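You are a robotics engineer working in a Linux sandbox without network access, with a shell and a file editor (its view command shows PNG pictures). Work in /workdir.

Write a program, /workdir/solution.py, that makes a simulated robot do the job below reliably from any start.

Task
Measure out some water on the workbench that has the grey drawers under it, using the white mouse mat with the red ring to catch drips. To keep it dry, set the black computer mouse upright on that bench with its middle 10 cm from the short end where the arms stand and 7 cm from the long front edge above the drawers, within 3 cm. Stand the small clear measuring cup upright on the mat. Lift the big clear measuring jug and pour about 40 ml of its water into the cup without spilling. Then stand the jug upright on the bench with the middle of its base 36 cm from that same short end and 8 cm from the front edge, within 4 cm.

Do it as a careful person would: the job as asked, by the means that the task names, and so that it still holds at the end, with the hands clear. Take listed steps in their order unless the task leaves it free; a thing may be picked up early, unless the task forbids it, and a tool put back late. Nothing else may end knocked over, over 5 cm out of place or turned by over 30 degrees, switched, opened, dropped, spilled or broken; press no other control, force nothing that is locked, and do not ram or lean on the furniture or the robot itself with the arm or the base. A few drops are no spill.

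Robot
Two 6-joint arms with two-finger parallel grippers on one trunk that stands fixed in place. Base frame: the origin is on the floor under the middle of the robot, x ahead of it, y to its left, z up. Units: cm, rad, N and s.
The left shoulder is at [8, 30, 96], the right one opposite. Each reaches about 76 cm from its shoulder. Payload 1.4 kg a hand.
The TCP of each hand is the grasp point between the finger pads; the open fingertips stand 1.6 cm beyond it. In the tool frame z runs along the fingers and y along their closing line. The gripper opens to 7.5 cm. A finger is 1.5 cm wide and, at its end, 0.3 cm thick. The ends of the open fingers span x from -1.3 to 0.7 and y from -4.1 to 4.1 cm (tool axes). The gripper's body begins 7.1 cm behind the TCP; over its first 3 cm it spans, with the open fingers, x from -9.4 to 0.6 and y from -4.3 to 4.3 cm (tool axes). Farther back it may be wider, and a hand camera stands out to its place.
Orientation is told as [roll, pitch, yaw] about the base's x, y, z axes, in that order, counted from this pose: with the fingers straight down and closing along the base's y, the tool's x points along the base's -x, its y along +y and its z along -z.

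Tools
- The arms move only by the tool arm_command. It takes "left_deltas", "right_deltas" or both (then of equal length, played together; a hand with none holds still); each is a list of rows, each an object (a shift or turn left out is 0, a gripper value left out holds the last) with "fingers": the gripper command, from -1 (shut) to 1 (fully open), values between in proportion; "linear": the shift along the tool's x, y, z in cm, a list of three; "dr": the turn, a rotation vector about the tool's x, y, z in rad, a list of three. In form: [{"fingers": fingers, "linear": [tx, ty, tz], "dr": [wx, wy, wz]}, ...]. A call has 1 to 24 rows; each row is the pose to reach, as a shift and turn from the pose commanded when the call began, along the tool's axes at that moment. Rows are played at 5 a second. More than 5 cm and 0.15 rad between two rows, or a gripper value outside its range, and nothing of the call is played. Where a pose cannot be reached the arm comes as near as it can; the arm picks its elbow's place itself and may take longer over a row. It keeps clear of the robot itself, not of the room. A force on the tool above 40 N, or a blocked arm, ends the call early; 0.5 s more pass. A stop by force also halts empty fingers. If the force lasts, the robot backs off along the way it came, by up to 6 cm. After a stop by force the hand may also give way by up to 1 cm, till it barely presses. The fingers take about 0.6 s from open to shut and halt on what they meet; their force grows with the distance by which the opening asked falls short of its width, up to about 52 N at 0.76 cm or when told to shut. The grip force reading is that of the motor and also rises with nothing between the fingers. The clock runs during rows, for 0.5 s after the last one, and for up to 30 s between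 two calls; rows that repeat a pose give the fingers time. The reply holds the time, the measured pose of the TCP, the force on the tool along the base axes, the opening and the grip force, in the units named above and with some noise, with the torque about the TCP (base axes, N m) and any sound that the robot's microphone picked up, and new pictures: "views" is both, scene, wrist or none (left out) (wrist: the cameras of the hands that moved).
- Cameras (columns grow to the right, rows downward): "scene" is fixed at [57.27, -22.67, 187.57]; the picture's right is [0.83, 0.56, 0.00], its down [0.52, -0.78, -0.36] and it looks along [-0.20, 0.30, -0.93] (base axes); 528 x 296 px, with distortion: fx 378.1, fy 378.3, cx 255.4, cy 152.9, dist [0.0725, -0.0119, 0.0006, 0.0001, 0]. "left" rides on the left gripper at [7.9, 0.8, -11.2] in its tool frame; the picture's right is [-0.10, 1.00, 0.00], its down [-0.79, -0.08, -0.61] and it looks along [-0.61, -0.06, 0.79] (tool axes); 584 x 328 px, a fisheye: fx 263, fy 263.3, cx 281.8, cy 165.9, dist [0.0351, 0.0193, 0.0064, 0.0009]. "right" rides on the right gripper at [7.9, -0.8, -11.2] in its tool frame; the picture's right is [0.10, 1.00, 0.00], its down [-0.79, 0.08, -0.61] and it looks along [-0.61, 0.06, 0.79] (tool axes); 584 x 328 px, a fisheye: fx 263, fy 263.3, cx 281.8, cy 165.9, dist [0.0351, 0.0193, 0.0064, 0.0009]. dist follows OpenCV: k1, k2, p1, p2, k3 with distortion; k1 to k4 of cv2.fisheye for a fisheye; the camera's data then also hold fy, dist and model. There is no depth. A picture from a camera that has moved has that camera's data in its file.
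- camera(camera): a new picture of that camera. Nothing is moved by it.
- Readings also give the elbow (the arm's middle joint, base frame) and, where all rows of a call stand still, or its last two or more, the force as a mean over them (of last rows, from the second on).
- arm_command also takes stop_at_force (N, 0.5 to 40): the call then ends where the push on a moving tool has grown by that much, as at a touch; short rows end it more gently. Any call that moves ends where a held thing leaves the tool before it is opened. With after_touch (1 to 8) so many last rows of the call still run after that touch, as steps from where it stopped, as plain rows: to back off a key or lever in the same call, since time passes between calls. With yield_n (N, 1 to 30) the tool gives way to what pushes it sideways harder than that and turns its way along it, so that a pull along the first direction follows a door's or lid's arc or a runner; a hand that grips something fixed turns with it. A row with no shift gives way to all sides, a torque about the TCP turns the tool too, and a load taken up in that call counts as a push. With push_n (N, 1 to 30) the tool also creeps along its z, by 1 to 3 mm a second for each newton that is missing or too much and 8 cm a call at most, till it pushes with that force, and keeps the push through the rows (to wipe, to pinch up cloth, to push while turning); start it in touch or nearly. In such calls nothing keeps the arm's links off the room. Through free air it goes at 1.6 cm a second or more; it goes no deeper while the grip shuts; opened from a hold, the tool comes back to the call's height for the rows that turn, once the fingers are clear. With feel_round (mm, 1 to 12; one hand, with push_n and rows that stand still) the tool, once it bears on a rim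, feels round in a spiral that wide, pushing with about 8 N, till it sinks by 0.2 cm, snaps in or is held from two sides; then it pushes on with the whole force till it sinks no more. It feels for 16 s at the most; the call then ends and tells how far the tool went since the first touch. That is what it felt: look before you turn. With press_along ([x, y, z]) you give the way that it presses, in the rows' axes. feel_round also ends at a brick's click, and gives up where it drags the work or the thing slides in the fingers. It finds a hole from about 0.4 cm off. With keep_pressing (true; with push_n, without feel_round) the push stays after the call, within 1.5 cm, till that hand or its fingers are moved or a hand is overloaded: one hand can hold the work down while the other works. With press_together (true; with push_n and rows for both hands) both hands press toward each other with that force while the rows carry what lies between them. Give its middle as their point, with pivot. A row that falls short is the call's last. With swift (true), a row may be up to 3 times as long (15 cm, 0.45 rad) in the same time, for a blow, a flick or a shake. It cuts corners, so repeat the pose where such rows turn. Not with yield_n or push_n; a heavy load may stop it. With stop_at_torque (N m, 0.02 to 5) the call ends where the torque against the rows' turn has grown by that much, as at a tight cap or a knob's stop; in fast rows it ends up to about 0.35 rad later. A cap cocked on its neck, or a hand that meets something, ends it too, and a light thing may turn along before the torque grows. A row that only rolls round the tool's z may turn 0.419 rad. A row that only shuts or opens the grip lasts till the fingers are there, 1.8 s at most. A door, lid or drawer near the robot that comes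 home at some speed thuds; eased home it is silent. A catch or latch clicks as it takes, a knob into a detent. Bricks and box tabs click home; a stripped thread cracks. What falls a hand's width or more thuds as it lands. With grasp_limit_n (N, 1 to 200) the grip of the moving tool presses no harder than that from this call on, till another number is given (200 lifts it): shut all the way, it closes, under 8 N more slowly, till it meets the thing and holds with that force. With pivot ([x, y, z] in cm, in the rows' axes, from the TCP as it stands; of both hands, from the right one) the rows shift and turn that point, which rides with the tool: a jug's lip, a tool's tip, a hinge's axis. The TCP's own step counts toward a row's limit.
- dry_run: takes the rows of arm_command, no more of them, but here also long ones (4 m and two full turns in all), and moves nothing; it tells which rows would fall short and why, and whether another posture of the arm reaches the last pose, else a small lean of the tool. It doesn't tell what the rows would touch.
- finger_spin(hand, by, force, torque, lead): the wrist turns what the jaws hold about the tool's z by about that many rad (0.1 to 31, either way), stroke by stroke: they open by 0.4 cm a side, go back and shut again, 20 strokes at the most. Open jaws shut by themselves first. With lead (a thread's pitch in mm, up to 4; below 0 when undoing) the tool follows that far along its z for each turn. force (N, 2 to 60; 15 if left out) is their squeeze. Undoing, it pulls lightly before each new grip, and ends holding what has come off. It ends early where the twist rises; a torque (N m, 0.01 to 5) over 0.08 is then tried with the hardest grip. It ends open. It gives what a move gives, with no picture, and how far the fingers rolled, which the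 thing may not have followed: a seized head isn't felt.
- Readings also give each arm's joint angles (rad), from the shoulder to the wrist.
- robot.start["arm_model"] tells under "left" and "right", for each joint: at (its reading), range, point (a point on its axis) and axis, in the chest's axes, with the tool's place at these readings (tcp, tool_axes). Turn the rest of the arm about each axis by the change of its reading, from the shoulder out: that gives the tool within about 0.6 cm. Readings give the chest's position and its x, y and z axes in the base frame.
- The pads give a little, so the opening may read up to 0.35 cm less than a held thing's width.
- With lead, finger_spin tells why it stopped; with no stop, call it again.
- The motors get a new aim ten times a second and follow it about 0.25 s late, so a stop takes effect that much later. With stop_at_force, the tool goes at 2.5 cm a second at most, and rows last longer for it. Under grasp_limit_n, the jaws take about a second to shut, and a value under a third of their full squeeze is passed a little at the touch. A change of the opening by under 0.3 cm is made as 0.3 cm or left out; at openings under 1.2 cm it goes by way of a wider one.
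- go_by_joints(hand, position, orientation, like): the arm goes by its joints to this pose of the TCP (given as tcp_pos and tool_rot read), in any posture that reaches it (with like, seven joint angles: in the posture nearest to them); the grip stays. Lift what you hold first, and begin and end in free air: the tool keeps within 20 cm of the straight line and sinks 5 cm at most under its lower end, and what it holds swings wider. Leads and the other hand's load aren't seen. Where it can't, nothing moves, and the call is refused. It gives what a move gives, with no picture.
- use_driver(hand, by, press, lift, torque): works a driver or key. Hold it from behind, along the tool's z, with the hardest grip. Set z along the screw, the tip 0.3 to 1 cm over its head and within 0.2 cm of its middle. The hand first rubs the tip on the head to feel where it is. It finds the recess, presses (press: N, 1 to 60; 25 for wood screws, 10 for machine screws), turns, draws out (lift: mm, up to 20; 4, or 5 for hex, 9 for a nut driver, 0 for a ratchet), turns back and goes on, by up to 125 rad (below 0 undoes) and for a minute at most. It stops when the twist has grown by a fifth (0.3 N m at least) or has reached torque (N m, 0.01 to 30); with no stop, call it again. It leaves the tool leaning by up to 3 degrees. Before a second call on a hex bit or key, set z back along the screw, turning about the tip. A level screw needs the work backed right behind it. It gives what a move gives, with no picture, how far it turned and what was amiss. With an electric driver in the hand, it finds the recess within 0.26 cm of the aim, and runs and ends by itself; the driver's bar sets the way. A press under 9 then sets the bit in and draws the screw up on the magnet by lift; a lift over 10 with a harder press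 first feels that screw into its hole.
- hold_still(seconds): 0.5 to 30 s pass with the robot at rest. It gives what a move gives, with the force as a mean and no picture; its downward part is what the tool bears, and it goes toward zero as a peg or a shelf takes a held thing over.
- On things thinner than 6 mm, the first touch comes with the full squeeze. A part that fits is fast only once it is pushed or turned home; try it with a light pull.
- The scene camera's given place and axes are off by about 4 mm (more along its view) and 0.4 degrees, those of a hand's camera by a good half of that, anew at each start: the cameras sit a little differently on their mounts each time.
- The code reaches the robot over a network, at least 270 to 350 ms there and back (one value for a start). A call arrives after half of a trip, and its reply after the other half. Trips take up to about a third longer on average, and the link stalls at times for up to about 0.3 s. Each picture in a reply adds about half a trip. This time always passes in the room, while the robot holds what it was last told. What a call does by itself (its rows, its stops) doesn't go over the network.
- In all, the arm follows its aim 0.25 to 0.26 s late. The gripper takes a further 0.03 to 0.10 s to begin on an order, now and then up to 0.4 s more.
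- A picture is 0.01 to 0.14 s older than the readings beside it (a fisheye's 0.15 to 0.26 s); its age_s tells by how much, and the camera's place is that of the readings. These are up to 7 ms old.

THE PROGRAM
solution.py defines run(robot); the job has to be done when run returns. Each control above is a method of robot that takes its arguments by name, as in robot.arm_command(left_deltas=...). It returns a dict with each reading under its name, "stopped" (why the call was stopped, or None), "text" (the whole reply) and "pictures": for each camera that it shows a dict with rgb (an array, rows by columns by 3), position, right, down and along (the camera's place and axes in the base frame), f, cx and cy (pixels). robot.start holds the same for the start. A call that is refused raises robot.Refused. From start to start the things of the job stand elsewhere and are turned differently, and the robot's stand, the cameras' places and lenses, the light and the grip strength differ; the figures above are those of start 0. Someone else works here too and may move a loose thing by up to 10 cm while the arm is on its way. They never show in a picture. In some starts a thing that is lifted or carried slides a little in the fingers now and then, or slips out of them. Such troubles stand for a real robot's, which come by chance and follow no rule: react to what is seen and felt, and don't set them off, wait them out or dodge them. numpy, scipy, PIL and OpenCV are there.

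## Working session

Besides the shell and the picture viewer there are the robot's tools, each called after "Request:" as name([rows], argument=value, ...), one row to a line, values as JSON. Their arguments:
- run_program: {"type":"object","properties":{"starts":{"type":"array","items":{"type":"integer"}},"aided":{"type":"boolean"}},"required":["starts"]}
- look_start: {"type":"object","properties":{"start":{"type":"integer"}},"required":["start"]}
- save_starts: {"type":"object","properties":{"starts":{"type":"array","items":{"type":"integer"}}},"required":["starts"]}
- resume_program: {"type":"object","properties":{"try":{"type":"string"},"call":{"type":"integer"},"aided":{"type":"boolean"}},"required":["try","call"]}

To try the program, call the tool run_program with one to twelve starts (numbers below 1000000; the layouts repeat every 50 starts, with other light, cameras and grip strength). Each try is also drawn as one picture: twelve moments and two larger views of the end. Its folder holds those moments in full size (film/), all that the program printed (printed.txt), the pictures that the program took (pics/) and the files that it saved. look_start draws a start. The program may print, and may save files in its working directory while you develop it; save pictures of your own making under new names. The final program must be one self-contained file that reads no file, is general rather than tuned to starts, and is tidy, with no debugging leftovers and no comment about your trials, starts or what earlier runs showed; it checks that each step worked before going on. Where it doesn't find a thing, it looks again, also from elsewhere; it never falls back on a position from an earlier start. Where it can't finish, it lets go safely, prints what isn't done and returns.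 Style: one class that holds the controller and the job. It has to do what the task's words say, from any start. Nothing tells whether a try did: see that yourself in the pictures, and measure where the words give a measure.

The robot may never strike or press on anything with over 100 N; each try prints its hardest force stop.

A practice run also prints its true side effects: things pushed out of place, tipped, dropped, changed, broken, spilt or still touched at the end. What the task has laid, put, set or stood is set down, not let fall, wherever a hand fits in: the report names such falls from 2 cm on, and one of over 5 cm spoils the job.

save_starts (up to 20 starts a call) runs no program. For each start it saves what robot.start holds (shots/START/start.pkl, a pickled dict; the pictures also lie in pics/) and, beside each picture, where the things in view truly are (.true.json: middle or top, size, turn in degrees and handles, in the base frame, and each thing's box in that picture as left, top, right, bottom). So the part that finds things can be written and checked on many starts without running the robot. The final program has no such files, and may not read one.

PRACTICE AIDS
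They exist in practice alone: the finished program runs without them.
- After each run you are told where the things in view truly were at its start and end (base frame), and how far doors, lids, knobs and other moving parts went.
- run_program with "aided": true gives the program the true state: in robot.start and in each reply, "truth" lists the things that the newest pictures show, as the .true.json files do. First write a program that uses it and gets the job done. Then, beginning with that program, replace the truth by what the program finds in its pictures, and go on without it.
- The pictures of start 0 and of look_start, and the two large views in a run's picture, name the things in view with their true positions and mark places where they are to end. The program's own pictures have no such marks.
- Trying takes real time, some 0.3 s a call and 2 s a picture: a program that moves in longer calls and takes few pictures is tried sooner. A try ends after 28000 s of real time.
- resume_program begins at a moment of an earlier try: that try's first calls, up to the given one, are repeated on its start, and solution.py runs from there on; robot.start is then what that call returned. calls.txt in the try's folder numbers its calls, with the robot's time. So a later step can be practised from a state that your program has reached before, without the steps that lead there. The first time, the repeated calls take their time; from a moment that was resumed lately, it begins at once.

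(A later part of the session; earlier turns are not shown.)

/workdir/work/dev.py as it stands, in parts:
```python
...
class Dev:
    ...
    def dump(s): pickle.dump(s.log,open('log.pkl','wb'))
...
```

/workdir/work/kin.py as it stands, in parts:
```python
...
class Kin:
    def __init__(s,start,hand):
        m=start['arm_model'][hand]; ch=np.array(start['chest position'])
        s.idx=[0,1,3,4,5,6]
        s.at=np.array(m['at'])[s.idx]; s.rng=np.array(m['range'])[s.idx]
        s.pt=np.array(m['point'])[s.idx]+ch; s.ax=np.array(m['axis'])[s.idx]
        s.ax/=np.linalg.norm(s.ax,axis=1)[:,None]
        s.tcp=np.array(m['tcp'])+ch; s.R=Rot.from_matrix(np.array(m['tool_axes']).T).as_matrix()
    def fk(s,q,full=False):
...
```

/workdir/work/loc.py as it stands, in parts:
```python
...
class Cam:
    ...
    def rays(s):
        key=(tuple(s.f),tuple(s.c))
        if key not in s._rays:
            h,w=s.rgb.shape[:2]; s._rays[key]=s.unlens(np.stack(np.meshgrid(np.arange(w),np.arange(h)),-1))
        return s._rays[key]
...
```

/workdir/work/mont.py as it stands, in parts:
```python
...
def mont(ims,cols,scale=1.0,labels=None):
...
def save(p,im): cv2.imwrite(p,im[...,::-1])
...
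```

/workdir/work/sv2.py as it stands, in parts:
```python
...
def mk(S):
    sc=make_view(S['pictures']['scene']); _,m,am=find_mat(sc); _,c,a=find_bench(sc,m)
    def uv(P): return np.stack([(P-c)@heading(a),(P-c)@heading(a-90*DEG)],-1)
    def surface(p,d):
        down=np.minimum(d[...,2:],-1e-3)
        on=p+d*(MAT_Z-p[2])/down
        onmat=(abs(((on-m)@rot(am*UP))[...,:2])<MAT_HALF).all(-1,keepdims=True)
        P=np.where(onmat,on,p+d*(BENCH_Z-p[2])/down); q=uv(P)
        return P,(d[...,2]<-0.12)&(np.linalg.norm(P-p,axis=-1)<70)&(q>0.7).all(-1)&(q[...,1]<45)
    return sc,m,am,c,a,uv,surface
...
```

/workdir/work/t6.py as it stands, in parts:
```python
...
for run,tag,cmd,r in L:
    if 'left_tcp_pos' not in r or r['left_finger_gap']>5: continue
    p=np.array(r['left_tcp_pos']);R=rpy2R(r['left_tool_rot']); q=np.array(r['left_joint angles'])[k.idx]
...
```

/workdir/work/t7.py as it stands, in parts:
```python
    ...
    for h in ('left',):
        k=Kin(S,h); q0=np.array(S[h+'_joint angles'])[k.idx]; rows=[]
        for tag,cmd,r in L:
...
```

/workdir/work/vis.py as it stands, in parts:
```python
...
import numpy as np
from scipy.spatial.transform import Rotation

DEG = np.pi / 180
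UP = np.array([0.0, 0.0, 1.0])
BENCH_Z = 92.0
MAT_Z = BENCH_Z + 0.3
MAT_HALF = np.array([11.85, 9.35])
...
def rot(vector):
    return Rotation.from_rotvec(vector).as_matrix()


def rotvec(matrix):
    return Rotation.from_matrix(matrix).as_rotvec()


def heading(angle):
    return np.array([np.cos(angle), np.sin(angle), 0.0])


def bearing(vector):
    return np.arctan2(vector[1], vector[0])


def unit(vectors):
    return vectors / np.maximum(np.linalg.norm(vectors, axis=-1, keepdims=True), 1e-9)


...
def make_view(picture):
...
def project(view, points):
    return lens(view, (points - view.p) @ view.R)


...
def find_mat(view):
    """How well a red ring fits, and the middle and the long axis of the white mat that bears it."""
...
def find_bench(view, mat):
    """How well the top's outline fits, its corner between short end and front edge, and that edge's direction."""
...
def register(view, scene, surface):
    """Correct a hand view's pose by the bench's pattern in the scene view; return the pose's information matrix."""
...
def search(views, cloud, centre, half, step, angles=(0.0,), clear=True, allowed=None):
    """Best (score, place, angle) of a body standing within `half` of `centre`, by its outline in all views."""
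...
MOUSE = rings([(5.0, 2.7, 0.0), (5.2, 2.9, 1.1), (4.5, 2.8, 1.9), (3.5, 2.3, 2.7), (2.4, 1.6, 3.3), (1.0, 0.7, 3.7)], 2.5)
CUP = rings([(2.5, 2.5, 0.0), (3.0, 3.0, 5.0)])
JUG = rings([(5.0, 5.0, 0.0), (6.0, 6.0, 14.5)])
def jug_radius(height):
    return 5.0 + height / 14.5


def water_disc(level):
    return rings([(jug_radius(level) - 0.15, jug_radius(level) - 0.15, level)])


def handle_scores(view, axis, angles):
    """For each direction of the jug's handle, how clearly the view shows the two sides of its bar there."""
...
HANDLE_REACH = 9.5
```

View /workdir/work/a.png

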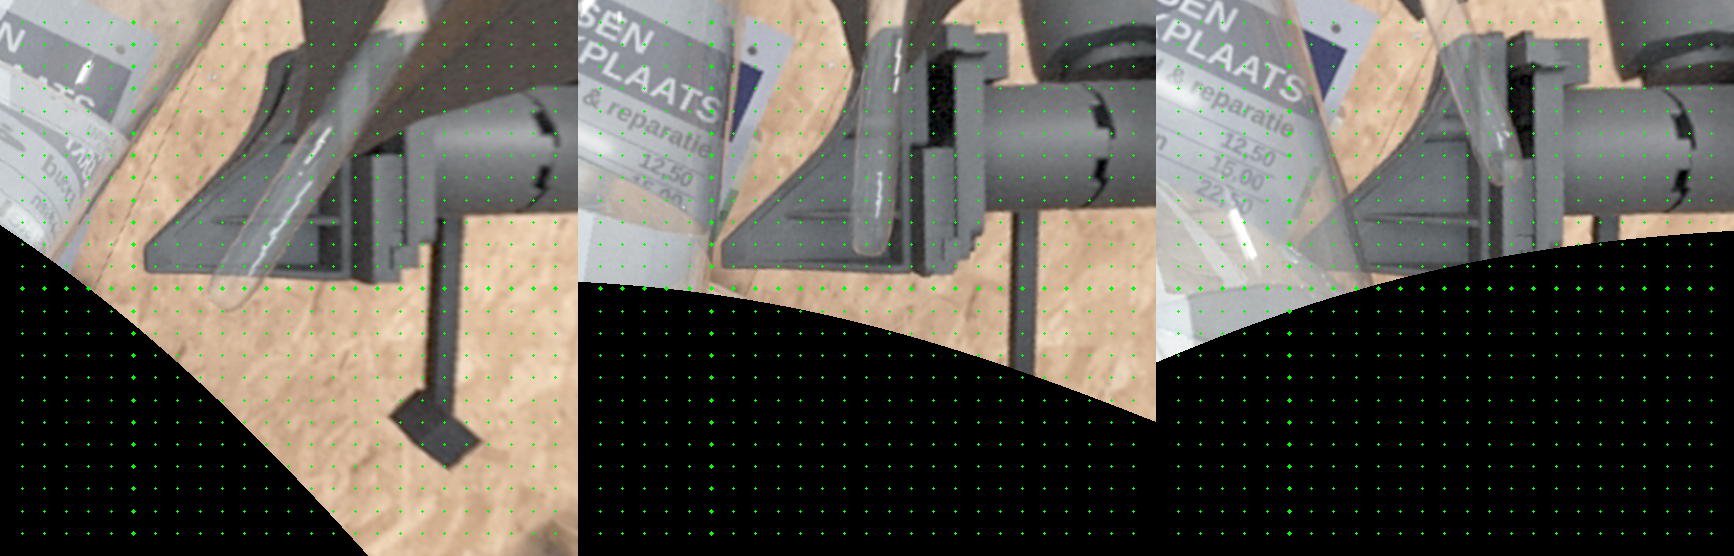

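```bash
cd /workdir/work
cat > job.py <<'E'
class Trouble(Exception):
    """A step did not work."""


def tool_axes(azimuth, pitch):
    """Tool pose whose fingers lean from straight down by `pitch` toward `azimuth` and close level."""
    return rot(azimuth * UP) @ rot([0, -pitch, 0]) @ FINGERS_DOWN


def jug_axes(spout, tilt):
    return rot(spout * UP) @ rot([0, tilt, 0])


def wrap(angle):
    return (angle + np.pi) % (2 * np.pi) - np.pi


def forward(arm, q):
    """The TCP's place and axes at these joint angles, and the Jacobian there."""
    turns = Rotation.from_rotvec(arm.axes * (q - arm.at)[:, None]).as_matrix()
    R, t, points, axes = np.eye(3), np.zeros(3), [], []
    for point, axis, turn in zip(arm.points, arm.axes, turns):
        points.append(R @ point + t)
        axes.append(R @ axis)
        t, R = t + R @ (point - turn @ point), R @ turn
    p = R @ arm.tcp + t
    return p, R @ arm.tool, np.vstack([np.cross(axes, p - np.array(points)).T, np.transpose(axes)])


def inverse(arm, p, R, q):
    """Joint angles for a pose, found from `q`, and by how much they miss it."""
    scale = np.repeat([1.0, 20.0], 3)
    for _ in range(60):
        at, axes, jacobian = forward(arm, q)
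        error = scale * np.r_[p - at, rotvec(R @ axes.T)]
        if np.linalg.norm(error) < 0.003:
            break
        jacobian = scale[:, None] * jacobian
        step = np.linalg.solve(jacobian.T @ jacobian + np.eye(6), jacobian.T @ error)
        q = np.clip(q + step * min(1, 0.4 / (abs(step).max() + 1e-9)), arm.low, arm.high)
    return q, np.linalg.norm(error)


def jug_water(volume, R):
    """For the jug turned by R: the middle of its water, and how far the lip stands above the surface."""
    height = JUG_CELLS @ R[2]
    level = np.partition(height, int(volume / JUG_CELL))[int(volume / JUG_CELL)]
    return JUG_CELLS[height <= level].mean(0), JUG_LIP @ R[2] - level


def jug_cells():
    cells = np.random.default_rng(0).uniform([-6, -6, 0.25], [6, 6, 14.5], (60000, 3))
    return cells[np.hypot(cells[:, 0], cells[:, 1]) < jug_radius(cells[:, 2]) - 0.15], 144 * 14.25 / len(cells)


FINGERS_DOWN = np.diag([-1.0, 1.0, -1.0])
JOINTS = [0, 1, 3, 4, 5, 6]
STIFFNESS = np.array([8000, 8000, 8000, 1000, 1000, 1000])
ERROR_SPREAD = np.r_[np.array([0.6, 0.7, 0.5, 2.8, 1.6, 1.7]) * DEG, 0.6, 0.6, 0.15, [0.2] * 3, [0.28 * DEG] * 3]
JUG_LIP = np.array([7.15, 0.0, 14.5])
JUG_CELLS, JUG_CELL = jug_cells()
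JUG_WEIGHT = 1.8
WANTED_ML = 40.0
MOUSE_GOAL = (10.0, 6.1)
JUG_GOAL = (36.0, 7.1)


def cup_volume(level):
    """Millilitres in the cup when the water stands this high above its foot."""
    depth = max(level - 0.2, 0.0)
    low, high = 2.4, 2.4 + 0.1 * depth
    return np.pi * depth * (low * low + low * high + high * high) / 3


def water_profile(view, empty, cup):
    """How much the cup's far wall has changed since the view of the empty cup, height by height."""
    centre = project(view, cup + 2 * UP)
    size = int(7 * view.f[0] / np.linalg.norm(cup - view.p))
    before, now = (np.dstack([cv2.getRectSubPix(np.ascontiguousarray(v.log[..., i]), (2 * size, 2 * size), tuple(centre))
                              for i in range(3)]) for v in (empty, view))
    return before, now


class Job:
    def __init__(self, robot):
        self.robot = robot
        self.reply = robot.start
        self.left, self.right = (self.make_arm(name) for name in ("left", "right"))
        self.scene = make_view(robot.start["pictures"]["scene"])

    def note(self, *things):
        pass

    # ---- arms ----

    def make_arm(self, name):
        start = self.robot.start
        model, chest = start["arm_model"][name], np.array(start["chest position"])
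        limits = np.array(model["range"])[JOINTS]
        arm = SimpleNamespace(
            name=name, at=np.array(model["at"])[JOINTS], low=limits[:, 0], high=limits[:, 1],
            points=np.array(model["point"])[JOINTS] + chest, axes=unit(np.array(model["axis"])[JOINTS]),
            tcp=np.array(model["tcp"]) + chest, tool=Rotation.from_matrix(np.transpose(model["tool_axes"])).as_matrix(),
            errors=np.zeros(15), sightings=[], trim=np.zeros(6), fingers=1.0, load=None)
        arm.goal = self.joints(arm)
        arm.command = p, R = forward(arm, arm.goal)[:2]
        camera = make_view(start["pictures"][name])
        arm.mount = (camera.p - p) @ R, R.T @ camera.R
        arm.rest = np.array([30.0, arm.points[0, 1], 106.0]), tool_axes(0, 25 * DEG)
        return arm

    def joints(self, arm):
        return np.array(self.reply[arm.name + "_joint angles"])[JOINTS]

    def gap(self, arm):
        return self.reply[arm.name + "_finger_gap"]

    def pose(self, arm, q=None, errors=None):
        """Where the TCP truly is at these joint readings (the latest, if none are given)."""
        errors = arm.errors if errors is None else errors
        p, R, _ = forward(arm, (self.joints(arm) if q is None else q) + errors[:6])
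        return p + errors[6:9], R

    def camera_pose(self, arm, q, errors):
        p, R = self.pose(arm, q, errors)
        return p + R @ (arm.mount[0] + errors[9:12]), R @ rot(errors[12:]) @ arm.mount[1]

    def solve(self, arm, p, R, near):
        """The joint readings at which the TCP truly has this pose, and by how much they miss it."""
        q, miss = inverse(arm, p - arm.errors[6:9], R, near + arm.errors[:6])
        return q - arm.errors[:6], miss

    def slack(self, arm, poses):
        """How far the joints stay from their limits over these poses; below 0 if one is out of reach."""
        q, least = arm.at, np.inf
        for p, R in poses:
            q, miss = self.solve(arm, p, R, q)
            least = min(least, (q - arm.low).min(), (arm.high - q).min(), 0.5 * q[2] - 0.1, 1 - 10 * miss)
        return least

    def sag(self, arm, q):
        """What must be added to the joints' aims to bear the jug."""
        if arm.load is None:
            return np.zeros(6)
        _, R, jacobian = forward(arm, q + arm.errors[:6])
        load = arm.load
        middle, _ = jug_water(load.volume, R @ load.R)
        water = 0.00981 * load.volume
        moment = R @ (water * (load.p + load.R @ middle) + JUG_WEIGHT * (load.p + load.R @ [-0.8, 0, 6.5]))
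        return jacobian.T @ np.r_[(water + JUG_WEIGHT) * UP, np.cross(moment, UP)] / STIFFNESS

    def send(self, arm, aims, **options):
        """Play these joint aims as rows, with more put between where they lie far apart."""
        poses, (p0, R0) = [], arm.command
        for q in aims:
            p, R, _ = forward(arm, q)
            turn = rotvec(R0.T @ R)
            n = int(max(np.linalg.norm(p - p0) / 4.8, np.linalg.norm(turn) / 0.14)) + 1
            poses += [(p0 + (p - p0) * k / n, R0 @ rot(turn * k / n)) for k in range(1, n + 1)]
            p0, R0 = p, R
        while poses:
            part, poses, (p0, R0) = poses[:24], poses[24:], arm.command
            rows = [{"fingers": arm.fingers, "linear": ((p - p0) @ R0).tolist(), "dr": rotvec(R0.T @ R).tolist()}
                    for p, R in part]
            extras = {k: v for k, v in options.items() if k != "views" or not poses}
            self.reply = self.robot.arm_command(**{arm.name + "_deltas": rows}, **extras)
            arm.command = part[-1]
            if self.reply["stopped"]:
                arm.goal = self.joints(arm)
                arm.command = forward(arm, arm.goal)[:2]
                raise Trouble(f"the {arm.name} arm was stopped: {self.reply['stopped']}")

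    def follow(self, arm, poses, still=0, **options):
        aims = []
        for p, R in poses:
            arm.goal, _ = self.solve(arm, p, R, arm.goal)
            aims.append(arm.goal + self.sag(arm, arm.goal) + arm.trim)
        self.send(arm, aims + aims[-1:] * still, **options)

    def move(self, arm, p, R=None, step=3.5, turn=0.12, **options):
        """Go in a straight line, starting and ending softly."""
        p0, R0 = self.pose(arm, arm.goal)
        change = np.zeros(3) if R is None else rotvec(R0.T @ R)
        n = int(1.3 * max(np.linalg.norm(p - p0) / step, np.linalg.norm(change) / turn)) + 1
        shares = np.arange(1, n + 1) / n
        shares = shares - 0.3 * np.sin(2 * np.pi * shares) / (2 * np.pi)
        self.follow(arm, [(p0 + (p - p0) * s, R0 @ rot(change * s)) for s in shares], **options)

    def travel(self, arm, p, R):
        """A longer move of the empty hand."""
        arm.trim = np.zeros(6)
        self.move(arm, p, R)

    def hold(self, arm, rows=1, **options):
        self.send(arm, [arm.goal + self.sag(arm, arm.goal) + arm.trim] * rows, **options)

    def settle(self, arm, within=0.2, tries=3):
        """Make up for what friction and load keep the hand short of its goal."""
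        for _ in range(tries):
            (p, R), (goal, axes) = self.pose(arm), self.pose(arm, arm.goal)
            if np.linalg.norm(p - goal) < within and np.linalg.norm(rotvec(R @ axes.T)) < 0.08 * within:
                return
            arm.trim = arm.trim + 0.9 * np.clip(arm.goal - self.joints(arm), -0.06, 0.06)
            self.hold(arm, 2)

    def grip(self, arm, opening, force=200):
        arm.fingers = opening / 3.75 - 1
        self.hold(arm, 7 if opening == 0 else 4, grasp_limit_n=force)

    def park(self, arm):
        self.travel(arm, *arm.rest)

    # ---- seeing ----

    def survey(self):
        """Find the mat and the bench in the scene view, which then serves as the map for the hand cameras."""
        fit, mat, angle = find_mat(self.scene)
        if fit < 0.4:
            raise Trouble("the mat was not found")
        self.mat, self.mat_angle = mat, angle
        fit, self.corner, self.front = find_bench(self.scene, mat)
        if fit < 0.2:
            raise Trouble("the bench's edges were not found")
        self.map = self.scene

    def bench_point(self, along, inward):
        return self.corner + along * heading(self.front) + inward * heading(self.front - 90 * DEG)

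    def on_bench(self, points, margin=2.0):
        offset = (points - self.corner) @ rot(self.front * UP)
        return (offset[..., 0] > margin) & (-offset[..., 1] > margin) & (-offset[..., 1] < 45)

    def on_mat(self, points, margin=0.0):
        return (abs(((points - self.mat) @ rot(self.mat_angle * UP))[..., :2]) < MAT_HALF - margin).all(-1)

    def floor(self, point):
        return np.r_[point[:2], MAT_Z if self.on_mat(point) else BENCH_Z]

    def surface(self, eye, rays):
        """Where these rays meet the mat or the bench, and which of them do."""
        run = rays / np.minimum(rays[..., 2:], -1e-3)
        high, low = eye + run * (MAT_Z - eye[2]), eye + run * (BENCH_Z - eye[2])
        points = np.where(self.on_mat(high)[..., None], high, low)
        return points, (rays[..., 2] < -0.12) & (np.linalg.norm(points - eye, axis=-1) < 70) & self.on_bench(points, 0.7)

    def look_scene(self):
        self.scene = make_view(self.robot.camera(camera="scene")["pictures"]["scene"])
        return self.scene

    def look(self, arm, learn=True):
        """A view from a hand, placed by the bench's pattern; each such view also calibrates the arm."""
        self.hold(arm, 2, views="wrist")
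        view, q = make_view(self.reply["pictures"][arm.name]), self.joints(arm)
        view.p, view.R = guess = self.camera_pose(arm, q, arm.errors)
        information = register(view, self.map, self.surface) if learn else None
        self.note("look", arm.name, getattr(view, "agree", None), view.p - guess[0], rotvec(view.R @ guess[1].T) / DEG, view)
        if information is not None:
            spread = 2.5 * np.linalg.inv(information) + np.diag(np.repeat([0.05, 0.001], 3) ** 2)
            arm.sightings.append((q, view.p, view.R, np.linalg.inv(np.linalg.cholesky(spread))))
            self.calibrate(arm)
        return view

    def calibrate(self, arm):
        """Fit the joints' offsets, the map's shift and the camera's mount to all placed views of this hand."""
        def misfit(scaled):
            parts = [scaled]
            for q, p, R, weight in arm.sightings:
                eye, axes = self.camera_pose(arm, q, scaled * ERROR_SPREAD)
                parts.append(weight @ np.r_[p - eye, rotvec(R @ axes.T)])
            return np.concatenate(parts)

        arm.errors = least_squares(misfit, arm.errors / ERROR_SPREAD, loss="soft_l1", f_scale=3, max_nfev=12).x * ERROR_SPREAD

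    def eye_pose(self, arm, target, azimuth, distance, height, pitch, aside=0.0):
        """Pose that puts the hand's camera before a target, with the fingers turned aside by an angle."""
        R = tool_axes(azimuth + aside, pitch)
        eye = np.r_[(target - distance * heading(azimuth))[:2], BENCH_Z + height]
        return eye - R @ arm.mount[0], R

    def look_at(self, arm, target, azimuth, distance, height, pitch, aside=0.0):
        for pitch in np.arange(pitch, 80 * DEG, 5 * DEG):
            pose = self.eye_pose(arm, target, azimuth, distance, height, pitch, aside)
            if self.slack(arm, [pose]) > 0.05:
                self.travel(arm, *pose)
                return self.look(arm)
        raise Trouble("no pose was found to look from")

    def spot_mouse(self, views, centre, half):
        _, place, angle = search(views, MOUSE, centre, half, 0.8, np.arange(-90, 90, 20) * DEG, False, self.on_bench)
        fit, place, angle = search(views, MOUSE, self.floor(place), 1.2, 0.15, angle + np.arange(-15, 16, 3) * DEG, False)
        self.note("mouse", fit, place, angle / DEG)
        return fit, place, angle

    # ---- mouse and cup ----

    def approach(self, arm, place, azimuth, pitch, height, back, above):
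        return place + (height + above) * UP - back * heading(azimuth), tool_axes(azimuth, pitch)

    def choose_pitch(self, arm, stops, height, least):
        """The steepest fingers with which the hand reaches all these (place, azimuth) stops."""
        for pitch in np.arange(least, 58, 3) * DEG:
            poses = [self.approach(arm, place, azimuth, pitch, height, back, above)
                     for place, azimuth in stops for back, above in ((7, 5.5), (0, 2), (0, 0))]
            if self.slack(arm, poses) > 0.06:
                return pitch
        return None

    def take(self, arm, place, azimuth, pitch, height, force, widths):
        """From just before a thing, put the fingers round it, grip it and lift it a little."""
        self.move(arm, *self.approach(arm, place, azimuth, pitch, height, 4.5, 3.5), step=2)
        self.settle(arm, 0.3)
        self.move(arm, *self.approach(arm, place, azimuth, pitch, height, 2, 1.2), step=1.2)
        self.settle(arm)
        self.move(arm, *self.approach(arm, place, azimuth, pitch, height, 0, 0), step=1.0)
        self.settle(arm, 0.25, 2)
        self.grip(arm, 0, force)
        self.note("taken", self.gap(arm), self.pose(arm)[0] - place)
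        self.check_held(arm, widths)
        held = self.pose(arm)[0][2] - place[2]
        self.move(arm, *self.approach(arm, place, azimuth, pitch, height, 0, 1.8), step=0.8)
        self.settle(arm, 0.4)
        self.check_held(arm, widths)
        return held

    def check_held(self, arm, widths):
        if not widths[0] < self.gap(arm) < widths[1]:
            raise Trouble(f"the {arm.name} hand does not hold its thing")

    def put(self, arm, goal, azimuth, pitch, held, widths):
        """Carry the held thing to its goal, lower it till it stands and let go."""
        self.move(arm, *self.approach(arm, goal, azimuth, pitch, held, 0, 1.8), step=1.6, turn=0.06)
        self.check_held(arm, widths)
        self.settle(arm, 0.3)
        self.move(arm, *self.approach(arm, goal, azimuth, pitch, held, 0, -0.3), step=0.5)
        if self.pose(arm)[0][2] > goal[2] + held + 0.1:
            self.settle(arm, 0.3, 1)
        self.note("put", self.gap(arm), self.pose(arm)[0] - goal, held)
        self.check_held(arm, widths)
        self.let_go(arm)

    def let_go(self, arm):
        self.grip(arm, 7.5)
        p, R = self.pose(arm, arm.goal)
        back = -unit(R[:, 2] * [1, 1, 0])
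        self.move(arm, p + 5 * back + 6 * UP, step=1.5)

    def shift_mouse(self):
        arm, goal, widths = self.left, self.bench_point(*MOUSE_GOAL), (4.3, 6.8)
        for attempt in range(5):
            fit, place, angle = self.spot_mouse([self.scene], self.bench_point(28, 20), 28)
            if fit > 0.2 and np.linalg.norm((place - goal)[:2]) < 1.3:
                return
            outward = bearing(place - arm.points[0])
            angle = outward + wrap(2 * (angle - outward)) / 2
            view = self.look_at(arm, place, outward, 27, 20, 25 * DEG)
            fit, place, angle = self.spot_mouse([self.scene, view], place, 3)
            angle = outward + wrap(2 * (angle - outward)) / 2
            pitch = self.choose_pitch(arm, [(place, angle), (goal, angle)], 2.3, 30)
            self.travel(arm, *self.approach(arm, place, angle, pitch, 2.3, 7, 5.5))
            fit, near, _ = search([self.look(arm)], MOUSE, place, 1.5, 0.1, [angle], False)
            self.note("mouse near", fit, near - place)
            place = near - 0.7 * heading(angle) * ((near - place) @ heading(angle))
            held = self.take(arm, place, angle, pitch, 2.3, 20, widths)
            self.put(arm, goal, angle, pitch, held, widths)
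            self.park(arm)
            self.look_scene()
        raise Trouble("the mouse is not in its place")

    def shift_cup(self):
        arm, widths = self.right, (4.6, 6.6)
        mouse = self.bench_point(*MOUSE_GOAL)

        def free(points):
            return self.on_bench(points) & ~self.on_mat(points, -2.5) & (np.linalg.norm(points - mouse, axis=1) > 7)

        view = self.look_at(arm, self.bench_point(5, 24), self.front, 22, 18, 20 * DEG)
        fit, place, _ = search([self.scene, view], CUP, self.bench_point(15, 22), 22, 0.6, allowed=free)
        self.note("cup", fit, place)
        goal = self.mat
        angle, end = bearing(place - arm.points[0]), bearing(goal - arm.points[0])
        pitch = self.choose_pitch(arm, [(place, angle), (goal, end)], 3.1, 35)
        self.travel(arm, *self.approach(arm, place, angle, pitch, 3.1, 7.5, 5))
        fit, near, _ = search([self.look(arm)], CUP, place, 1.5, 0.1)
        self.note("cup near", fit, near - place)
        held = self.take(arm, near, angle, pitch, 3.1, 10, widths)
        self.put(arm, goal, end, pitch, held, widths)
        self.cup = goal

    # ---- jug ----

    def spot_jug(self):
        """The jug's foot, the direction of its spout and the millilitres in it."""
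        arm = self.left

        def free(points):
            return self.on_bench(points, 4) & ~self.on_mat(points, -2)

        fit, axis, _ = search([self.scene], water_disc(5), self.bench_point(40, 16), 24, 0.6, allowed=free)
        self.note("jug scene", fit, axis)
        arm.fingers = -1.0
        across = self.front - 90 * DEG
        views = [self.look_at(arm, axis, across + turn * DEG, distance, height, pitch * DEG, aside * DEG)
                 for turn, distance, height, pitch, aside in ((42, 30, 20, 40, -25), (22, 28, 17, 45, 28), (0, 27, 14, 52, 33))]
        _, axis, _ = search(views, JUG, axis, 4, 0.5)
        levels = np.arange(2, 11, 0.1)
        for _ in range(2):
            level = levels[np.argmax([search(views, water_disc(z), axis, 0, 0.1)[0] for z in levels])]
            fit, axis, _ = search(views, water_disc(level), axis, 0.6, 0.1)
        angles = np.arange(-180, 180, 0.5) * DEG
        scores = np.mean([handle_scores(view, axis, angles) for view in views], 0)
        volume = JUG_CELL * (JUG_CELLS[:, 2] < level).sum()
        self.note("jug", fit, axis, level, volume, scores.max(), angles[scores.argmax()] / DEG, views)
        return axis, wrap(angles[scores.argmax()] + np.pi), volume

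    def hand_for(self, load, foot, R):
        """The TCP's pose when the held jug has this foot and these axes."""
        axes = R @ load.R.T
        return foot - axes @ load.p, axes

    def pour_pose(self, load, spout, tilt):
        """The TCP's pose with the jug's lip over the cup, as low as the jug's foot allows."""
        R = jug_axes(spout, tilt)
        drop = (JUG_LIP - [5, 0, 0]) @ R[2]
        clear = np.interp(tilt, [25 * DEG, 45 * DEG], [7.5, 3.0])
        lip = self.cup - 0.6 * heading(spout) + max(drop + clear, 9.7) * UP
        return self.hand_for(load, lip - R @ JUG_LIP, R)

    def take_jug(self):
        arm = self.left
        axis, spout, volume = self.spot_jug()
        side = np.sign(wrap(spout - bearing(axis - arm.points[0])))
        azimuth, R = spout - side * 90 * DEG, jug_axes(spout, 0)
        at = axis + R @ [-HANDLE_REACH, 0, 8.2] + 0.4 * heading(azimuth)
        goal = self.bench_point(*JUG_GOAL)
        best = None
        for pitch in np.arange(62, 91, 4) * DEG:
            axes = tool_axes(azimuth, pitch)
            load = SimpleNamespace(p=(axis - at) @ axes, R=axes.T @ R, volume=volume)
            slack = self.slack(arm, [(at - 8 * heading(azimuth) + UP, axes), (at, axes), (at + 8 * UP, axes)])
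            pours = []
            for pour in self.front + (np.arange(-35, 1, 5) if side > 0 else np.arange(-115, -175, -5)) * DEG:
                pours.append(self.slack(arm, [self.pour_pose(load, pour, t * DEG) for t in (0, 25, 45, 65)]))
                if pours[-1] > 0.15:
                    break
            self.note("plan", pitch / DEG, slack, pour / DEG, np.array(pours))
            if best is None or min(slack, pours[-1]) > best[0]:
                best = min(slack, pours[-1]), axes, load, pour
            if best[0] > 0.12:
                break
        _, axes, load, self.spout = best
        arm.fingers = 3.4 / 3.75 - 1
        self.travel(arm, at - 8 * heading(azimuth) + UP, axes)
        self.settle(arm, 0.4)
        view = self.look(arm)
        self.note("jug near", search([view], JUG, axis, 1.5, 0.1), search([self.look_scene()], water_disc(5), axis, 1.5, 0.1), axis)
        for back in (4, 2, 0):
            self.move(arm, at - back * heading(azimuth), axes, step=1.0)
            self.settle(arm, 0.2, 2)
        self.grip(arm, 0)
        self.check_held(arm, (0.6, 1.8))
        p, axes = self.pose(arm)
        load.p, load.R = (axis - p) @ axes, axes.T @ R
        self.note("jug taken", self.gap(arm), p - at, load, self.look(arm, False))
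        arm.goal, arm.trim, arm.load = self.joints(arm), np.zeros(6), load
        sag = self.sag(arm, arm.goal)
        self.send(arm, [arm.goal + sag * share for share in np.linspace(0.1, 0.9, 8)])
        self.move(arm, p + 2.5 * UP, axes, step=0.5)
        self.settle(arm, 0.5)
        self.move(arm, p + 7.8 * UP, axes, step=1.2)
        self.settle(arm, 0.5)
        self.check_held(arm, (0.6, 1.8))
        self.stand = spout

    def tilt_jug(self, start, end, step, **options):
        arm = self.left
        tilts = np.linspace(start, end, int(abs(end - start) / step) + 2)[1:]
        self.follow(arm, [self.pour_pose(arm.load, self.spout, tilt) for tilt in tilts], **options)

    def pour(self):
        arm, load = self.left, self.left.load
        tilts = np.arange(20, 85, 0.25) * DEG
        brim = next(t for t in tilts if jug_water(load.volume, jug_axes(0, t))[1] < 0)
        self.note("brim", brim / DEG)
        self.move(arm, *self.pour_pose(load, self.spout, 0), step=1.5, turn=0.05)
        self.settle(arm, 0.6)
        tilt = 0
        for end in (25 * DEG, brim - 14 * DEG, brim - 6 * DEG):
            self.tilt_jug(tilt, end, 2 * DEG)
            self.settle(arm, 0.3)
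            tilt = end
            self.hold(arm, 2, views="both")
            self.note("tilted", tilt / DEG, self.pose(arm), self.look(self.right, False))
        rest = tilt
        self.tilt_jug(tilt, brim - 2 * DEG, 0.7 * DEG)
        tilt = brim - 2 * DEG
        for _ in range(12):
            self.tilt_jug(tilt, tilt + 0.4 * DEG, 0.5 * DEG)
            tilt += 0.4 * DEG
            self.note("step", tilt / DEG, self.pose(arm), make_view(self.robot.camera(camera="right")["pictures"]["right"]))
        self.tilt_jug(tilt, rest, 2.5 * DEG, still=8)
        self.note("back", tilt / DEG, self.pose(arm), self.look(self.right, False))
        load.volume -= WANTED_ML
        self.tilt_jug(rest, 0, 2.5 * DEG)
        self.settle(arm, 0.6)

    def put_jug(self):
        arm, load = self.left, self.left.load
        goal, R = self.bench_point(*JUG_GOAL), jug_axes(self.stand, 0)
        self.move(arm, *self.hand_for(load, goal + 7.8 * UP, R), step=1.5, turn=0.05)
        self.settle(arm, 0.5)
        self.move(arm, *self.hand_for(load, goal + 1.5 * UP, R), step=1.0)
        self.settle(arm, 0.4)
        self.move(arm, *self.hand_for(load, goal - 0.3 * UP, R), step=0.4)
        extra = self.sag(arm, arm.goal) + arm.trim
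        self.send(arm, [arm.goal + extra * share for share in np.linspace(0.9, 0, 10)])
        arm.load, arm.goal, arm.trim = None, self.joints(arm), np.zeros(6)
        self.note("jug put", self.pose(arm))
        self.grip(arm, 3.4)
        p, axes = self.pose(arm, arm.goal)
        self.move(arm, p - 9 * unit(axes[:, 2] * [1, 1, 0]), step=1.0)
        self.move(arm, p - 14 * unit(axes[:, 2] * [1, 1, 0]) + 6 * UP, step=2.5)

    def run(self):
        self.survey()
        for arm in (self.left, self.right):
            self.park(arm)
        self.shift_mouse()
        self.shift_cup()
        self.right.fingers = -1.0
        self.watch = self.look_at(self.right, self.cup, self.front + 10 * DEG, 21, 10.5, 45 * DEG, -27 * DEG)
        self.note("watch", search([self.watch], CUP, self.cup, 1.5, 0.1), self.cup)
        self.look_scene()
        self.take_jug()
        self.pour()
        self.put_jug()
        self.note("after", self.look(self.right, False))
        self.note("after", self.spot_jug())
        for arm in (self.left, self.right):
            self.park(arm)


def run(robot):
    Job(robot).run()
E
sed -i 's/^from scipy.spatial.transform import Rotation/from scipy.optimize import least_squares\nfrom scipy.spatial.transform import Rotation/' vis.py
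cat > mk.py <<'E'
open('/workdir/work/sol.py','w').write(open('/workdir/work/vis.py').read()+'\n\n'+open('/workdir/work/job.py').read())
E
cat > wrap.py <<'E'
import pickle,traceback,time,numpy as np,sol
from types import SimpleNamespace
np.set_printoptions(precision=2,suppress=True,linewidth=250)
class Proxy:
    """logs calls; replays the first n calls from an earlier log"""
    def __init__(s,robot,old=None,n=0):
        s.r=robot; s.old=old; s.n=n; s.calls=[]; s.start=old['start'] if old else robot.start
        s.Refused=getattr(robot,'Refused',RuntimeError)
    def __getattr__(s,name):
        def f(**kw):
            k=len(s.calls)
            if k<s.n:
                assert s.old['calls'][k][0]==name,(k,name,s.old['calls'][k][0]); rep=s.old['calls'][k][2]
            elif s.r is None: raise StopIteration
            else: rep=getattr(s.r,name)(**kw)
            s.calls.append((name,kw,rep)); return rep
        return f
def isview(x): return isinstance(x,SimpleNamespace) and hasattr(x,'rgb')
def strip(x):
    if isview(x): return SimpleNamespace(**{k:v for k,v in vars(x).items() if k not in('log','lit')})
    if isinstance(x,(list,tuple)): return type(x)(strip(y) for y in x)
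    if isinstance(x,SimpleNamespace): return SimpleNamespace(**vars(x))
    return x
def fmt(x):
    if isview(x): return ''
    if isinstance(x,(list,tuple)): return ' '.join(fmt(y) for y in x)
    if isinstance(x,SimpleNamespace): return ''
    if isinstance(x,np.ndarray) and x.ndim>1: return ''
    if isinstance(x,(float,np.floating)): return f'{x:.2f}'
    return str(x)
def go(robot,old=None,n=0,cls=None,save=True):
    if old: old=pickle.load(open(f'/workdir/runs/{old}/log.pkl','rb'))
    P=Proxy(robot,old,n); notes=[]; lines=[]
    class J(cls or sol.Job):
        def note(s,*a):
            notes.append((len(P.calls),)+strip(a)); lines.append(f"{len(P.calls)} t{s.reply.get('time',0):.0f} "+fmt(a))
    j=None
    try: j=J(P); j.run()
    except StopIteration: pass
    except Exception: lines.append(traceback.format_exc()); print(lines[-1][-400:])
    if save:
        open('notes.txt','w').write('\n'.join(lines)+'\n')
        pickle.dump(dict(start=P.start,calls=P.calls,notes=notes),open('log.pkl','wb'))
    return j,notes,lines
E
python mk.py; cat > ../solution.py <<'E'
import sys
sys.path.insert(0,'/workdir/work')
import wrap
def run(robot): wrap.go(robot)
E
python - <<'E'
import sol; from cam import load; import numpy as np; from types import SimpleNamespace
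from sol import *
np.set_printoptions(precision=2,suppress=True,linewidth=250)
S,t=load(0); j=Job(SimpleNamespace(start=S)); j.survey(); j.cup=j.mat; arm=j.left
print(arm.mount)
for axis,spout in (([57.2,26.1,92],45),([57.2,19.1,92],45),([62.8,30,92],-135),([62.8,30,92],-145),([62.8,30,92],-125),([54,24,92],-135)):
    axis=np.array(axis,float); spout*=DEG
    side = np.sign(wrap(spout - bearing(axis - arm.points[0])))
    azimuth, R = spout - side * 90 * DEG, jug_axes(spout, 0)
    at = axis + R @ [-HANDLE_REACH, 0, 8.2] + 0.4 * heading(azimuth)
    print(axis,spout/DEG)
    for pitch in np.arange(54, 91, 8) * DEG:
        axes = tool_axes(azimuth, pitch)
        load_ = SimpleNamespace(p=(axis - at) @ axes, R=axes.T @ R, volume=400)
        sl=[j.slack(arm,[x]) for x in [(at - 8 * heading(azimuth) + UP, axes), (at, axes), (at + 8 * UP, axes)]]
        print('  ',round(pitch/DEG),np.array(sl).clip(-1),np.array([j.slack(arm, [j.pour_pose(load_, pour, t * DEG) for t in (0, 25, 45, 65)]) for pour in j.front + (np.arange(-45, 1, 10) if side > 0 else np.arange(-95, -175, -10)) * DEG]).clip(-1))
E
```

```text
(array([  7.98,   0.71, -11.23]), array([[-0.1 , -0.79, -0.61],
       [ 1.  , -0.07, -0.06],
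       [ 0.  , -0.61,  0.79]]))
[57.2 26.1 92. ] 45.0
   54 [0.86 0.78 0.62] [-1.   -1.    0.22  0.43  0.4 ]
   62 [0.77 0.86 0.72] [-1.    0.19  0.33  0.53  0.55]
   70 [0.67 0.83 0.81] [-1.    0.23  0.43  0.65  0.66]
   78 [0.59 0.77 0.77] [0.12 0.32 0.55 0.77 0.75]
   86 [0.53 0.73 0.73] [0.21 0.45 0.7  0.84 0.83]
[57.2 19.1 92. ] 45.0
   54 [0.88 0.76 0.6 ] [-1.   -1.    0.22  0.43  0.4 ]
   62 [0.94 0.85 0.71] [-1.    0.19  0.33  0.53  0.55]
   70 [0.79 0.93 0.8 ] [-1.    0.23  0.43  0.65  0.66]
   78 [0.65 0.86 0.89] [0.12 0.32 0.55 0.77 0.75]
   86 [0.53 0.71 0.94] [0.21 0.45 0.7  0.84 0.83]
[62.8 30.  92. ] -135.0
   54 [-1. -1. -1.] [-1.   -1.   -1.    0.11  0.4   0.4   0.33  0.19]
   62 [-1. -1. -1.] [-1.   -1.   -1.    0.3   0.49  0.55  0.49  0.4 ]
   70 [ 0.26 -0.27 -1.  ] [-1.   -1.    0.2   0.4   0.62  0.67  0.61  0.53]
   78 [ 0.36  0.32 -1.  ] [-1.    0.09  0.29  0.51  0.75  0.76  0.7   0.62]
   86 [0.29 0.42 0.29] [-1.    0.17  0.41  0.65  0.84  0.84  0.78  0.7 ]
[62.8 30.  92. ] -145.0
   54 [-1. -1. -1.] [-1.   -1.   -1.    0.11  0.4   0.4   0.33  0.19]
   62 [-1. -1. -1.] [-1.   -1.   -1.    0.3   0.49  0.55  0.49  0.4 ]
   70 [-1. -1. -1.] [-1.   -1.    0.2   0.4   0.62  0.67  0.61  0.53]
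   78 [-1. -1. -1.] [-1.    0.09  0.29  0.51  0.75  0.76  0.7   0.62]
   86 [ 0.13  0.22 -1.  ] [-1.    0.17  0.41  0.65  0.84  0.84  0.78  0.7 ]
[62.8 30.  92. ] -125.00000000000001
   54 [ 0.24 -1.   -1.  ] [-1.   -1.   -1.    0.11  0.4   0.4   0.33  0.19]
   62 [ 0.41  0.18 -1.  ] [-1.   -1.   -1.    0.3   0.49  0.55  0.49  0.4 ]
   70 [ 0.53  0.38 -0.37] [-1.   -1.    0.2   0.4   0.62  0.67  0.61  0.53]
   78 [0.51 0.49 0.34] [-1.    0.09  0.29  0.51  0.75  0.76  0.7   0.62]
   86 [0.46 0.57 0.47] [-1.    0.17  0.41  0.65  0.84  0.84  0.78  0.7 ]
[54. 24. 92.] -135.0
   54 [ 0.52  0.42 -0.72] [-1.   -1.   -1.    0.11  0.4   0.4   0.33  0.19]
   62 [0.6  0.54 0.33] [-1.   -1.   -1.    0.3   0.49  0.55  0.49  0.4 ]
   70 [0.49 0.61 0.48] [-1.   -1.    0.2   0.4   0.62  0.67  0.61  0.53]
   78 [0.39 0.54 0.54] [-1.    0.09  0.29  0.51  0.75  0.76  0.7   0.62]
   86 [0.32 0.49 0.49] [-1.    0.17  0.41  0.65  0.84  0.84  0.78  0.7 ]
```

```bash
cd /workdir/work; python - <<'E'
s=open('job.py').read()
s=s.replace('''        at = axis + R @ [-HANDLE_REACH, 0, 8.2] + 0.4 * heading(azimuth)
        goal = self.bench_point(*JUG_GOAL)
        best = None
        for pitch in np.arange(62, 91, 4) * DEG:
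            axes = tool_axes(azimuth, pitch)
''','''        best = None
        for pitch in np.arange(66, 91, 4) * DEG:
            axes = tool_axes(azimuth, pitch)
            height = max(8.2, 1.0 - CAMERA_CORNER @ axes[2])
            at = axis + R @ [-HANDLE_REACH, 0, height] + 0.4 * heading(azimuth)
''').replace("(at + 8 * UP, axes)])","(at + 2.5 * UP, axes)])").replace("best = min(slack, pours[-1]), axes, load, pour","best = min(slack, pours[-1]), at, axes, load, pour").replace("_, axes, load, self.spout = best","_, at, axes, load, self.spout = best")
s=s.replace("        self.move(arm, p + 7.8 * UP, axes, step=1.2)\n","        self.stand = self.front + (0 if side > 0 else np.pi)\n        self.move(arm, *self.hand_for(load, self.bench_point(*JUG_GOAL) + 7.8 * UP, jug_axes(self.stand, 0)), step=1.2, turn=0.04)\n").replace("        self.stand = spout\n","")
s=s.replace("JUG_LIP = ","CAMERA_CORNER = np.array([9.4, 0.0, -12.0])\nJUG_LIP = ",1)
open('job.py','w').write(s)
E
python mk.py
```

```text
(no output)
```

Request:
run_program(starts=[0,12], aided=true)

```text
start 0: the program ran to its end; ended at 67 s after 35 calls; force stops 0; side effects: none; picture: runs/011_start0/film.png
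truly, at the start (base frame, cm): computer mouse middle [49.6, 4.9, 94.2], turned -117.0 degrees; workbench right end top [36.1, 4.9, 92.0], turned -135.0 degrees; measuring cup middle [37.8, -12.1, 94.5], turned -133.0 degrees; mouse pad middle [54.2, 1.8, 92.1], turned -115.0 degrees; measuring jug middle [56.2, 25.1, 99.2], turned -135.0 degrees; workbench middle [113.1, 50.6, 46.0], turned -135.0 degrees; workshop sign middle [63.8, -15.3, 104.4], turned -132.0 degrees
truly, at the end (base frame, cm): computer mouse middle [33.6, 1.5, 93.9], turned -117.0 degrees; workbench right end top [36.1, 4.9, 92.0], turned -135.0 degrees; measuring cup middle [44.3, -11.0, 94.5], turned -142.0 degrees; mouse pad middle [54.2, 1.8, 92.1], turned -115.0 degrees; measuring jug middle [56.2, 25.1, 99.2], turned -135.0 degrees; workbench middle [113.1, 50.6, 46.0], turned -135.0 degrees; degreaser can middle [60.1, -26.5, 101.4], turned -75.0 degrees; workshop sign middle [63.8, -15.3, 104.4], turned -132.0 degrees; frame polish can middle [71.9, -13.2, 101.4], turned -75.0 degrees; gear shifter middle [37.9, 70.4, 116.2], turned to 0.0 degrees (shut 0.0, open 60.0); rear brake lever middle [39.5, 71.0, 112.8], turned to -0.0 degrees (shut 0.0, open 13.0)
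truly, parts that move: top chest drawer slides from 0 (shut) to 380 (open) mm: 0 at the start, 0 to 0 on the way, 0 at the end; second chest drawer slides from 0 (shut) to 380 (open) mm: 0 at the start, 0 to 0 on the way, 0 at the end; gear shifter turns from 0 (shut) to 60 (open) degrees: 0 at the start, 0 to 0 on the way, 0 at the end; rear brake lever turns from 0 (shut) to 13 (open) degrees: -0 at the start, -0 to -0 on the way, -0 at the end
e "/workdir/work/sol.py", line 695, in shift_cup
    held = self.take(arm, near, angle, pitch, 3.1, 10, widths)
  File "/workdir/work/sol.py", line 628, in take
    self.check_held(arm, widths)
    ~~~~~~~~~~~~~~~^^^^^^^^^^^^^
  File "/workdir/work/sol.py", line 637, in check_held
    raise Trouble(f"the {arm.name} hand does not hold its thing")
sol.Trouble: the right hand does not hold its thing

start 12: the program ran to its end; ended at 64 s after 29 calls; force stops 0; side effects: none; picture: runs/011_start12/film.png
truly, at the start (base frame, cm): computer mouse middle [49.6, 4.9, 94.2], turned -117.0 degrees; workbench right end top [36.1, 4.9, 92.0], turned -135.0 degrees; measuring cup middle [45.5, -16.3, 94.5], turned 5.0 degrees; mouse pad middle [54.2, 1.8, 92.1], turned -115.0 degrees; measuring jug middle [61.6, 31.0, 99.2], turned 43.0 degrees; workbench middle [113.1, 50.6, 46.0], turned -135.0 degrees; degreaser can middle [60.1, -26.5, 101.4], turned -75.0 degrees; top chest drawer middle [75.7, 22.4, 73.7], slid to 0.0 (shut 0.0, open 38.0); workshop sign middle [63.8, -15.3, 104.4], turned -132.0 degrees; second chest drawer middle [75.7, 22.4, 67.6], slid to 0.0 (shut 0.0, open 38.0)
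truly, at the end (base frame, cm): computer mouse middle [34.0, 1.4, 93.9], turned -115.0 degrees; workbench right end top [36.1, 4.9, 92.0], turned -135.0 degrees; measuring cup middle [51.5, -16.8, 94.5], turned 2.0 degrees; mouse pad middle [54.2, 1.8, 92.1], turned -115.0 degrees; measuring jug middle [61.6, 31.0, 99.2], turned 43.0 degrees; workbench middle [113.1, 50.6, 46.0], turned -135.0 degrees; degreaser can middle [60.1, -26.5, 101.4], turned -75.0 degrees; workshop sign middle [63.8, -15.3, 104.4], turned -132.0 degrees; frame polish can middle [71.9, -13.2, 101.4], turned -75.0 degrees; gear shifter middle [37.9, 70.4, 116.2], turned to 0.0 degrees (shut 0.0, open 60.0); rear brake lever middle [39.5, 71.0, 112.8], turned to -0.0 degrees (shut 0.0, open 13.0); brake bleed syringe middle [90.0, -13.5, 100.8], turned -135.0 degrees
truly, parts that move: top chest drawer slides from 0 (shut) to 380 (open) mm: 0 at the start, 0 to 0 on the way, 0 at the end; second chest drawer slides from 0 (shut) to 380 (open) mm: 0 at the start, 0 to 0 on the way, 0 at the end; gear shifter turns from 0 (shut) to 60 (open) degrees: 0 at the start, 0 to 0 on the way, 0 at the end; rear brake lever turns from 0 (shut) to 13 (open) degrees: -0 at the start, -0 to -0 on the way, -0 at the end
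e "/workdir/work/sol.py", line 695, in shift_cup
    held = self.take(arm, near, angle, pitch, 3.1, 10, widths)
  File "/workdir/work/sol.py", line 628, in take
    self.check_held(arm, widths)
    ~~~~~~~~~~~~~~~^^^^^^^^^^^^^
  File "/workdir/work/sol.py", line 637, in check_held
    raise Trouble(f"the {arm.name} hand does not hold its thing")
sol.Trouble: the right hand does not hold its thing
```

```bash
cd /workdir/work; cat > lg.py <<'E'
import pickle,glob,sys,numpy as np
np.set_printoptions(precision=2,suppress=True,linewidth=250)
def rd(x): return sorted(glob.glob('/workdir/runs/'+x))[-1]
def L(x): return pickle.load(open(rd(x)+'/log.pkl','rb'))
def T(rep,n):
    for t in rep.get('truth',[]):
        if t['name']==n: return t
def calls(x,a=0,b=999):
    for k,(n,kw,r) in enumerate(L(x)['calls']):
        if not a<=k<=b: continue
        if n!='arm_command': print(k+1,n,kw); continue
        h='left' if 'left_deltas' in kw else 'right'; rows=kw[h+'_deltas']
        print(k+1,h[0],len(rows),f"t{r['time']:.0f}",np.array(r[h+'_tcp_pos']),'gap',r[h+'_finger_gap'],r[h+'_grasp_force'],'F',r[h+'_force'],r['stopped'] or '',list(r.get('pictures',{})))
if __name__=='__main__':
    calls(sys.argv[1],*map(int,sys.argv[2:]))
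E
cat > show.py <<'E'
import sys
from lg import *; from mont import *
ims=[];lab=[]
for k,(n,kw,r) in enumerate(L(sys.argv[1])['calls']):
    for n,p in r.get('pictures',{}).items():
        ims.append(p['rgb'][::-1,::-1] if n!='scene' else p['rgb']);lab.append(f'{k+1} {n}')
sel=[int(x) for x in sys.argv[2:]]
if sel: idx=[i for i,l in enumerate(lab) if int(l.split()[0]) in sel]
else: idx=range(min(12,len(ims)))
print(lab)
save('/workdir/work/a.png',mont([ims[i] for i in idx],3,1,[lab[i] for i in idx]))
E
for s in 0 12; do grep -v '^ ' ../runs/011_start$s/notes.txt; python lg.py 011_start$s 22; done; python show.py 011_start0
```

```text
2 t5 mouse 0.34 [48.91  4.8  92.3 ] -27.00
4 t9 look left 264 [-0.63  0.56  0.47] [ 2.4   0.24 -1.86] 
4 t9 mouse 0.34 [48.61  5.   92.3 ] -24.00
6 t12 look left 380 [-0.04  0.   -0.22] [ 0.16  0.17 -0.48] 
6 t12 mouse near 0.47 [-0.3  0.1  0. ]
15 t27 taken 5.47 [ 0.34 -0.15  2.37]
21 t37 put 5.47 [ 0.17 -0.2   2.56] 2.37
25 t44 mouse 0.40 [33.21  1.   92.  ] -24.00
27 t49 look right 92 [-1.32 -0.63  0.21] [ 1.67 -1.5  -0.93] 
27 t49 cup 0.65 [ 37.33 -12.51  92.  ]
29 t52 look right 93 [-0.39  0.03 -0.08] [-0.33  0.02  0.03] 
29 t52 cup near 0.12 [1.5 0.2 0. ]
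35 t67 taken 0.00 [0.06 0.06 3.08]
Traceback (most recent call last):
sol.Trouble: the right hand does not hold its thing

23 l 7 t41 [28.74  2.94 99.69] gap 7.47 0.1 F [0.8, 0.1, -2.1]  []
24 l 11 t44 [ 30.82  29.69 105.94] gap 7.47 0.0 F [-2.8, -1.0, -2.4]  []
25 camera {'camera': 'scene'}
26 r 9 t48 [ 33.28 -21.76 102.06] gap 7.5 0.1 F [1.7, -0.8, 0.0]  []
27 r 2 t49 [ 33.28 -21.76 102.06] gap 7.5 0.0 F [-1.2, -1.1, -1.7]  ['right']
28 r 5 t51 [ 31.8  -15.76  99.42] gap 7.5 0.1 F [4.5, 1.1, 4.3]  []
29 r 2 t52 [ 31.81 -15.74  99.39] gap 7.5 0.1 F [2.7, 0.3, 1.1]  ['right']
30 r 4 t54 [ 35.46 -14.56  97.91] gap 7.5 0.0 F [-2.8, -1.9, -2.4]  []
31 r 2 t56 [ 35.79 -14.38  98.09] gap 7.5 0.1 F [-2.2, -2.1, -2.7]  []
32 r 4 t57 [ 37.96 -13.27  95.92] gap 7.5 0.0 F [-3.3, -1.4, 0.2]  []
33 r 2 t58 [ 38.09 -13.16  95.7 ] gap 7.5 0.1 F [-3.5, -2.4, -1.2]  []
34 r 4 t60 [ 39.76 -12.21  94.5 ] gap 7.5 0.1 F [-3.9, -2.1, -2.0]  []
35 r 7 t67 [ 39.81 -12.12  94.46] gap 0.0 0.0 F [-3.8, -0.8, -0.5]  []
2 t5 mouse 0.36 [49.16  5.23 92.3 ] -24.00
4 t9 look left 300 [0.1  0.8  0.06] [1.99 3.09 1.45] 
4 t9 mouse 0.37 [48.86  5.58 92.3 ] -21.00
6 t13 look left 400 [0.07 0.09 0.07] [-0.01  0.04 -0.33] 
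6 t13 mouse near 0.46 [0. 0. 0.]
11 t24 taken 5.40 [0.05 0.08 2.42]
16 t34 put 5.12 [ 0.35 -0.42  3.16] 2.42
20 t41 mouse 0.45 [33.66  1.73 92.  ] -24.00
22 t46 look right 123 [-0.97  0.34 -0.48] [ 4.22 -2.64  1.18] 
22 t46 cup 0.68 [ 44.83 -16.12  92.  ]
24 t50 look right 169 [ 0.07 -0.1   0.05] [0.06 0.16 0.06] 
24 t50 cup near 0.10 [-1.4  1.3  0. ]
29 t64 taken 0.00 [0.2  0.16 3.25]
Traceback (most recent call last):
sol.Trouble: the right hand does not hold its thing

23 r 6 t49 [ 38.57 -19.72  99.13] gap 7.5 0.0 F [2.7, -0.5, 3.4]  []
24 r 2 t50 [ 38.56 -19.7   99.14] gap 7.5 0.1 F [2.7, -0.5, 0.9]  ['right']
25 r 3 t52 [ 39.57 -17.56  97.57] gap 7.5 0.0 F [-3.0, -2.9, -1.2]  []
26 r 2 t54 [ 39.93 -17.39  97.6 ] gap 7.5 0.0 F [-3.5, -1.7, -1.7]  []
27 r 4 t56 [ 42.24 -16.52  95.33] gap 7.5 0.0 F [-4.2, -1.4, -1.1]  []
28 r 4 t57 [ 44.12 -15.81  94.23] gap 7.5 0.0 F [-3.6, -1.3, -0.6]  []
29 r 7 t64 [ 44.36 -15.74  94.28] gap 0.0 11.4 F [-3.7, -0.6, 0.0]  []
['4 left', '6 left', '25 scene', '27 right', '29 right']
```

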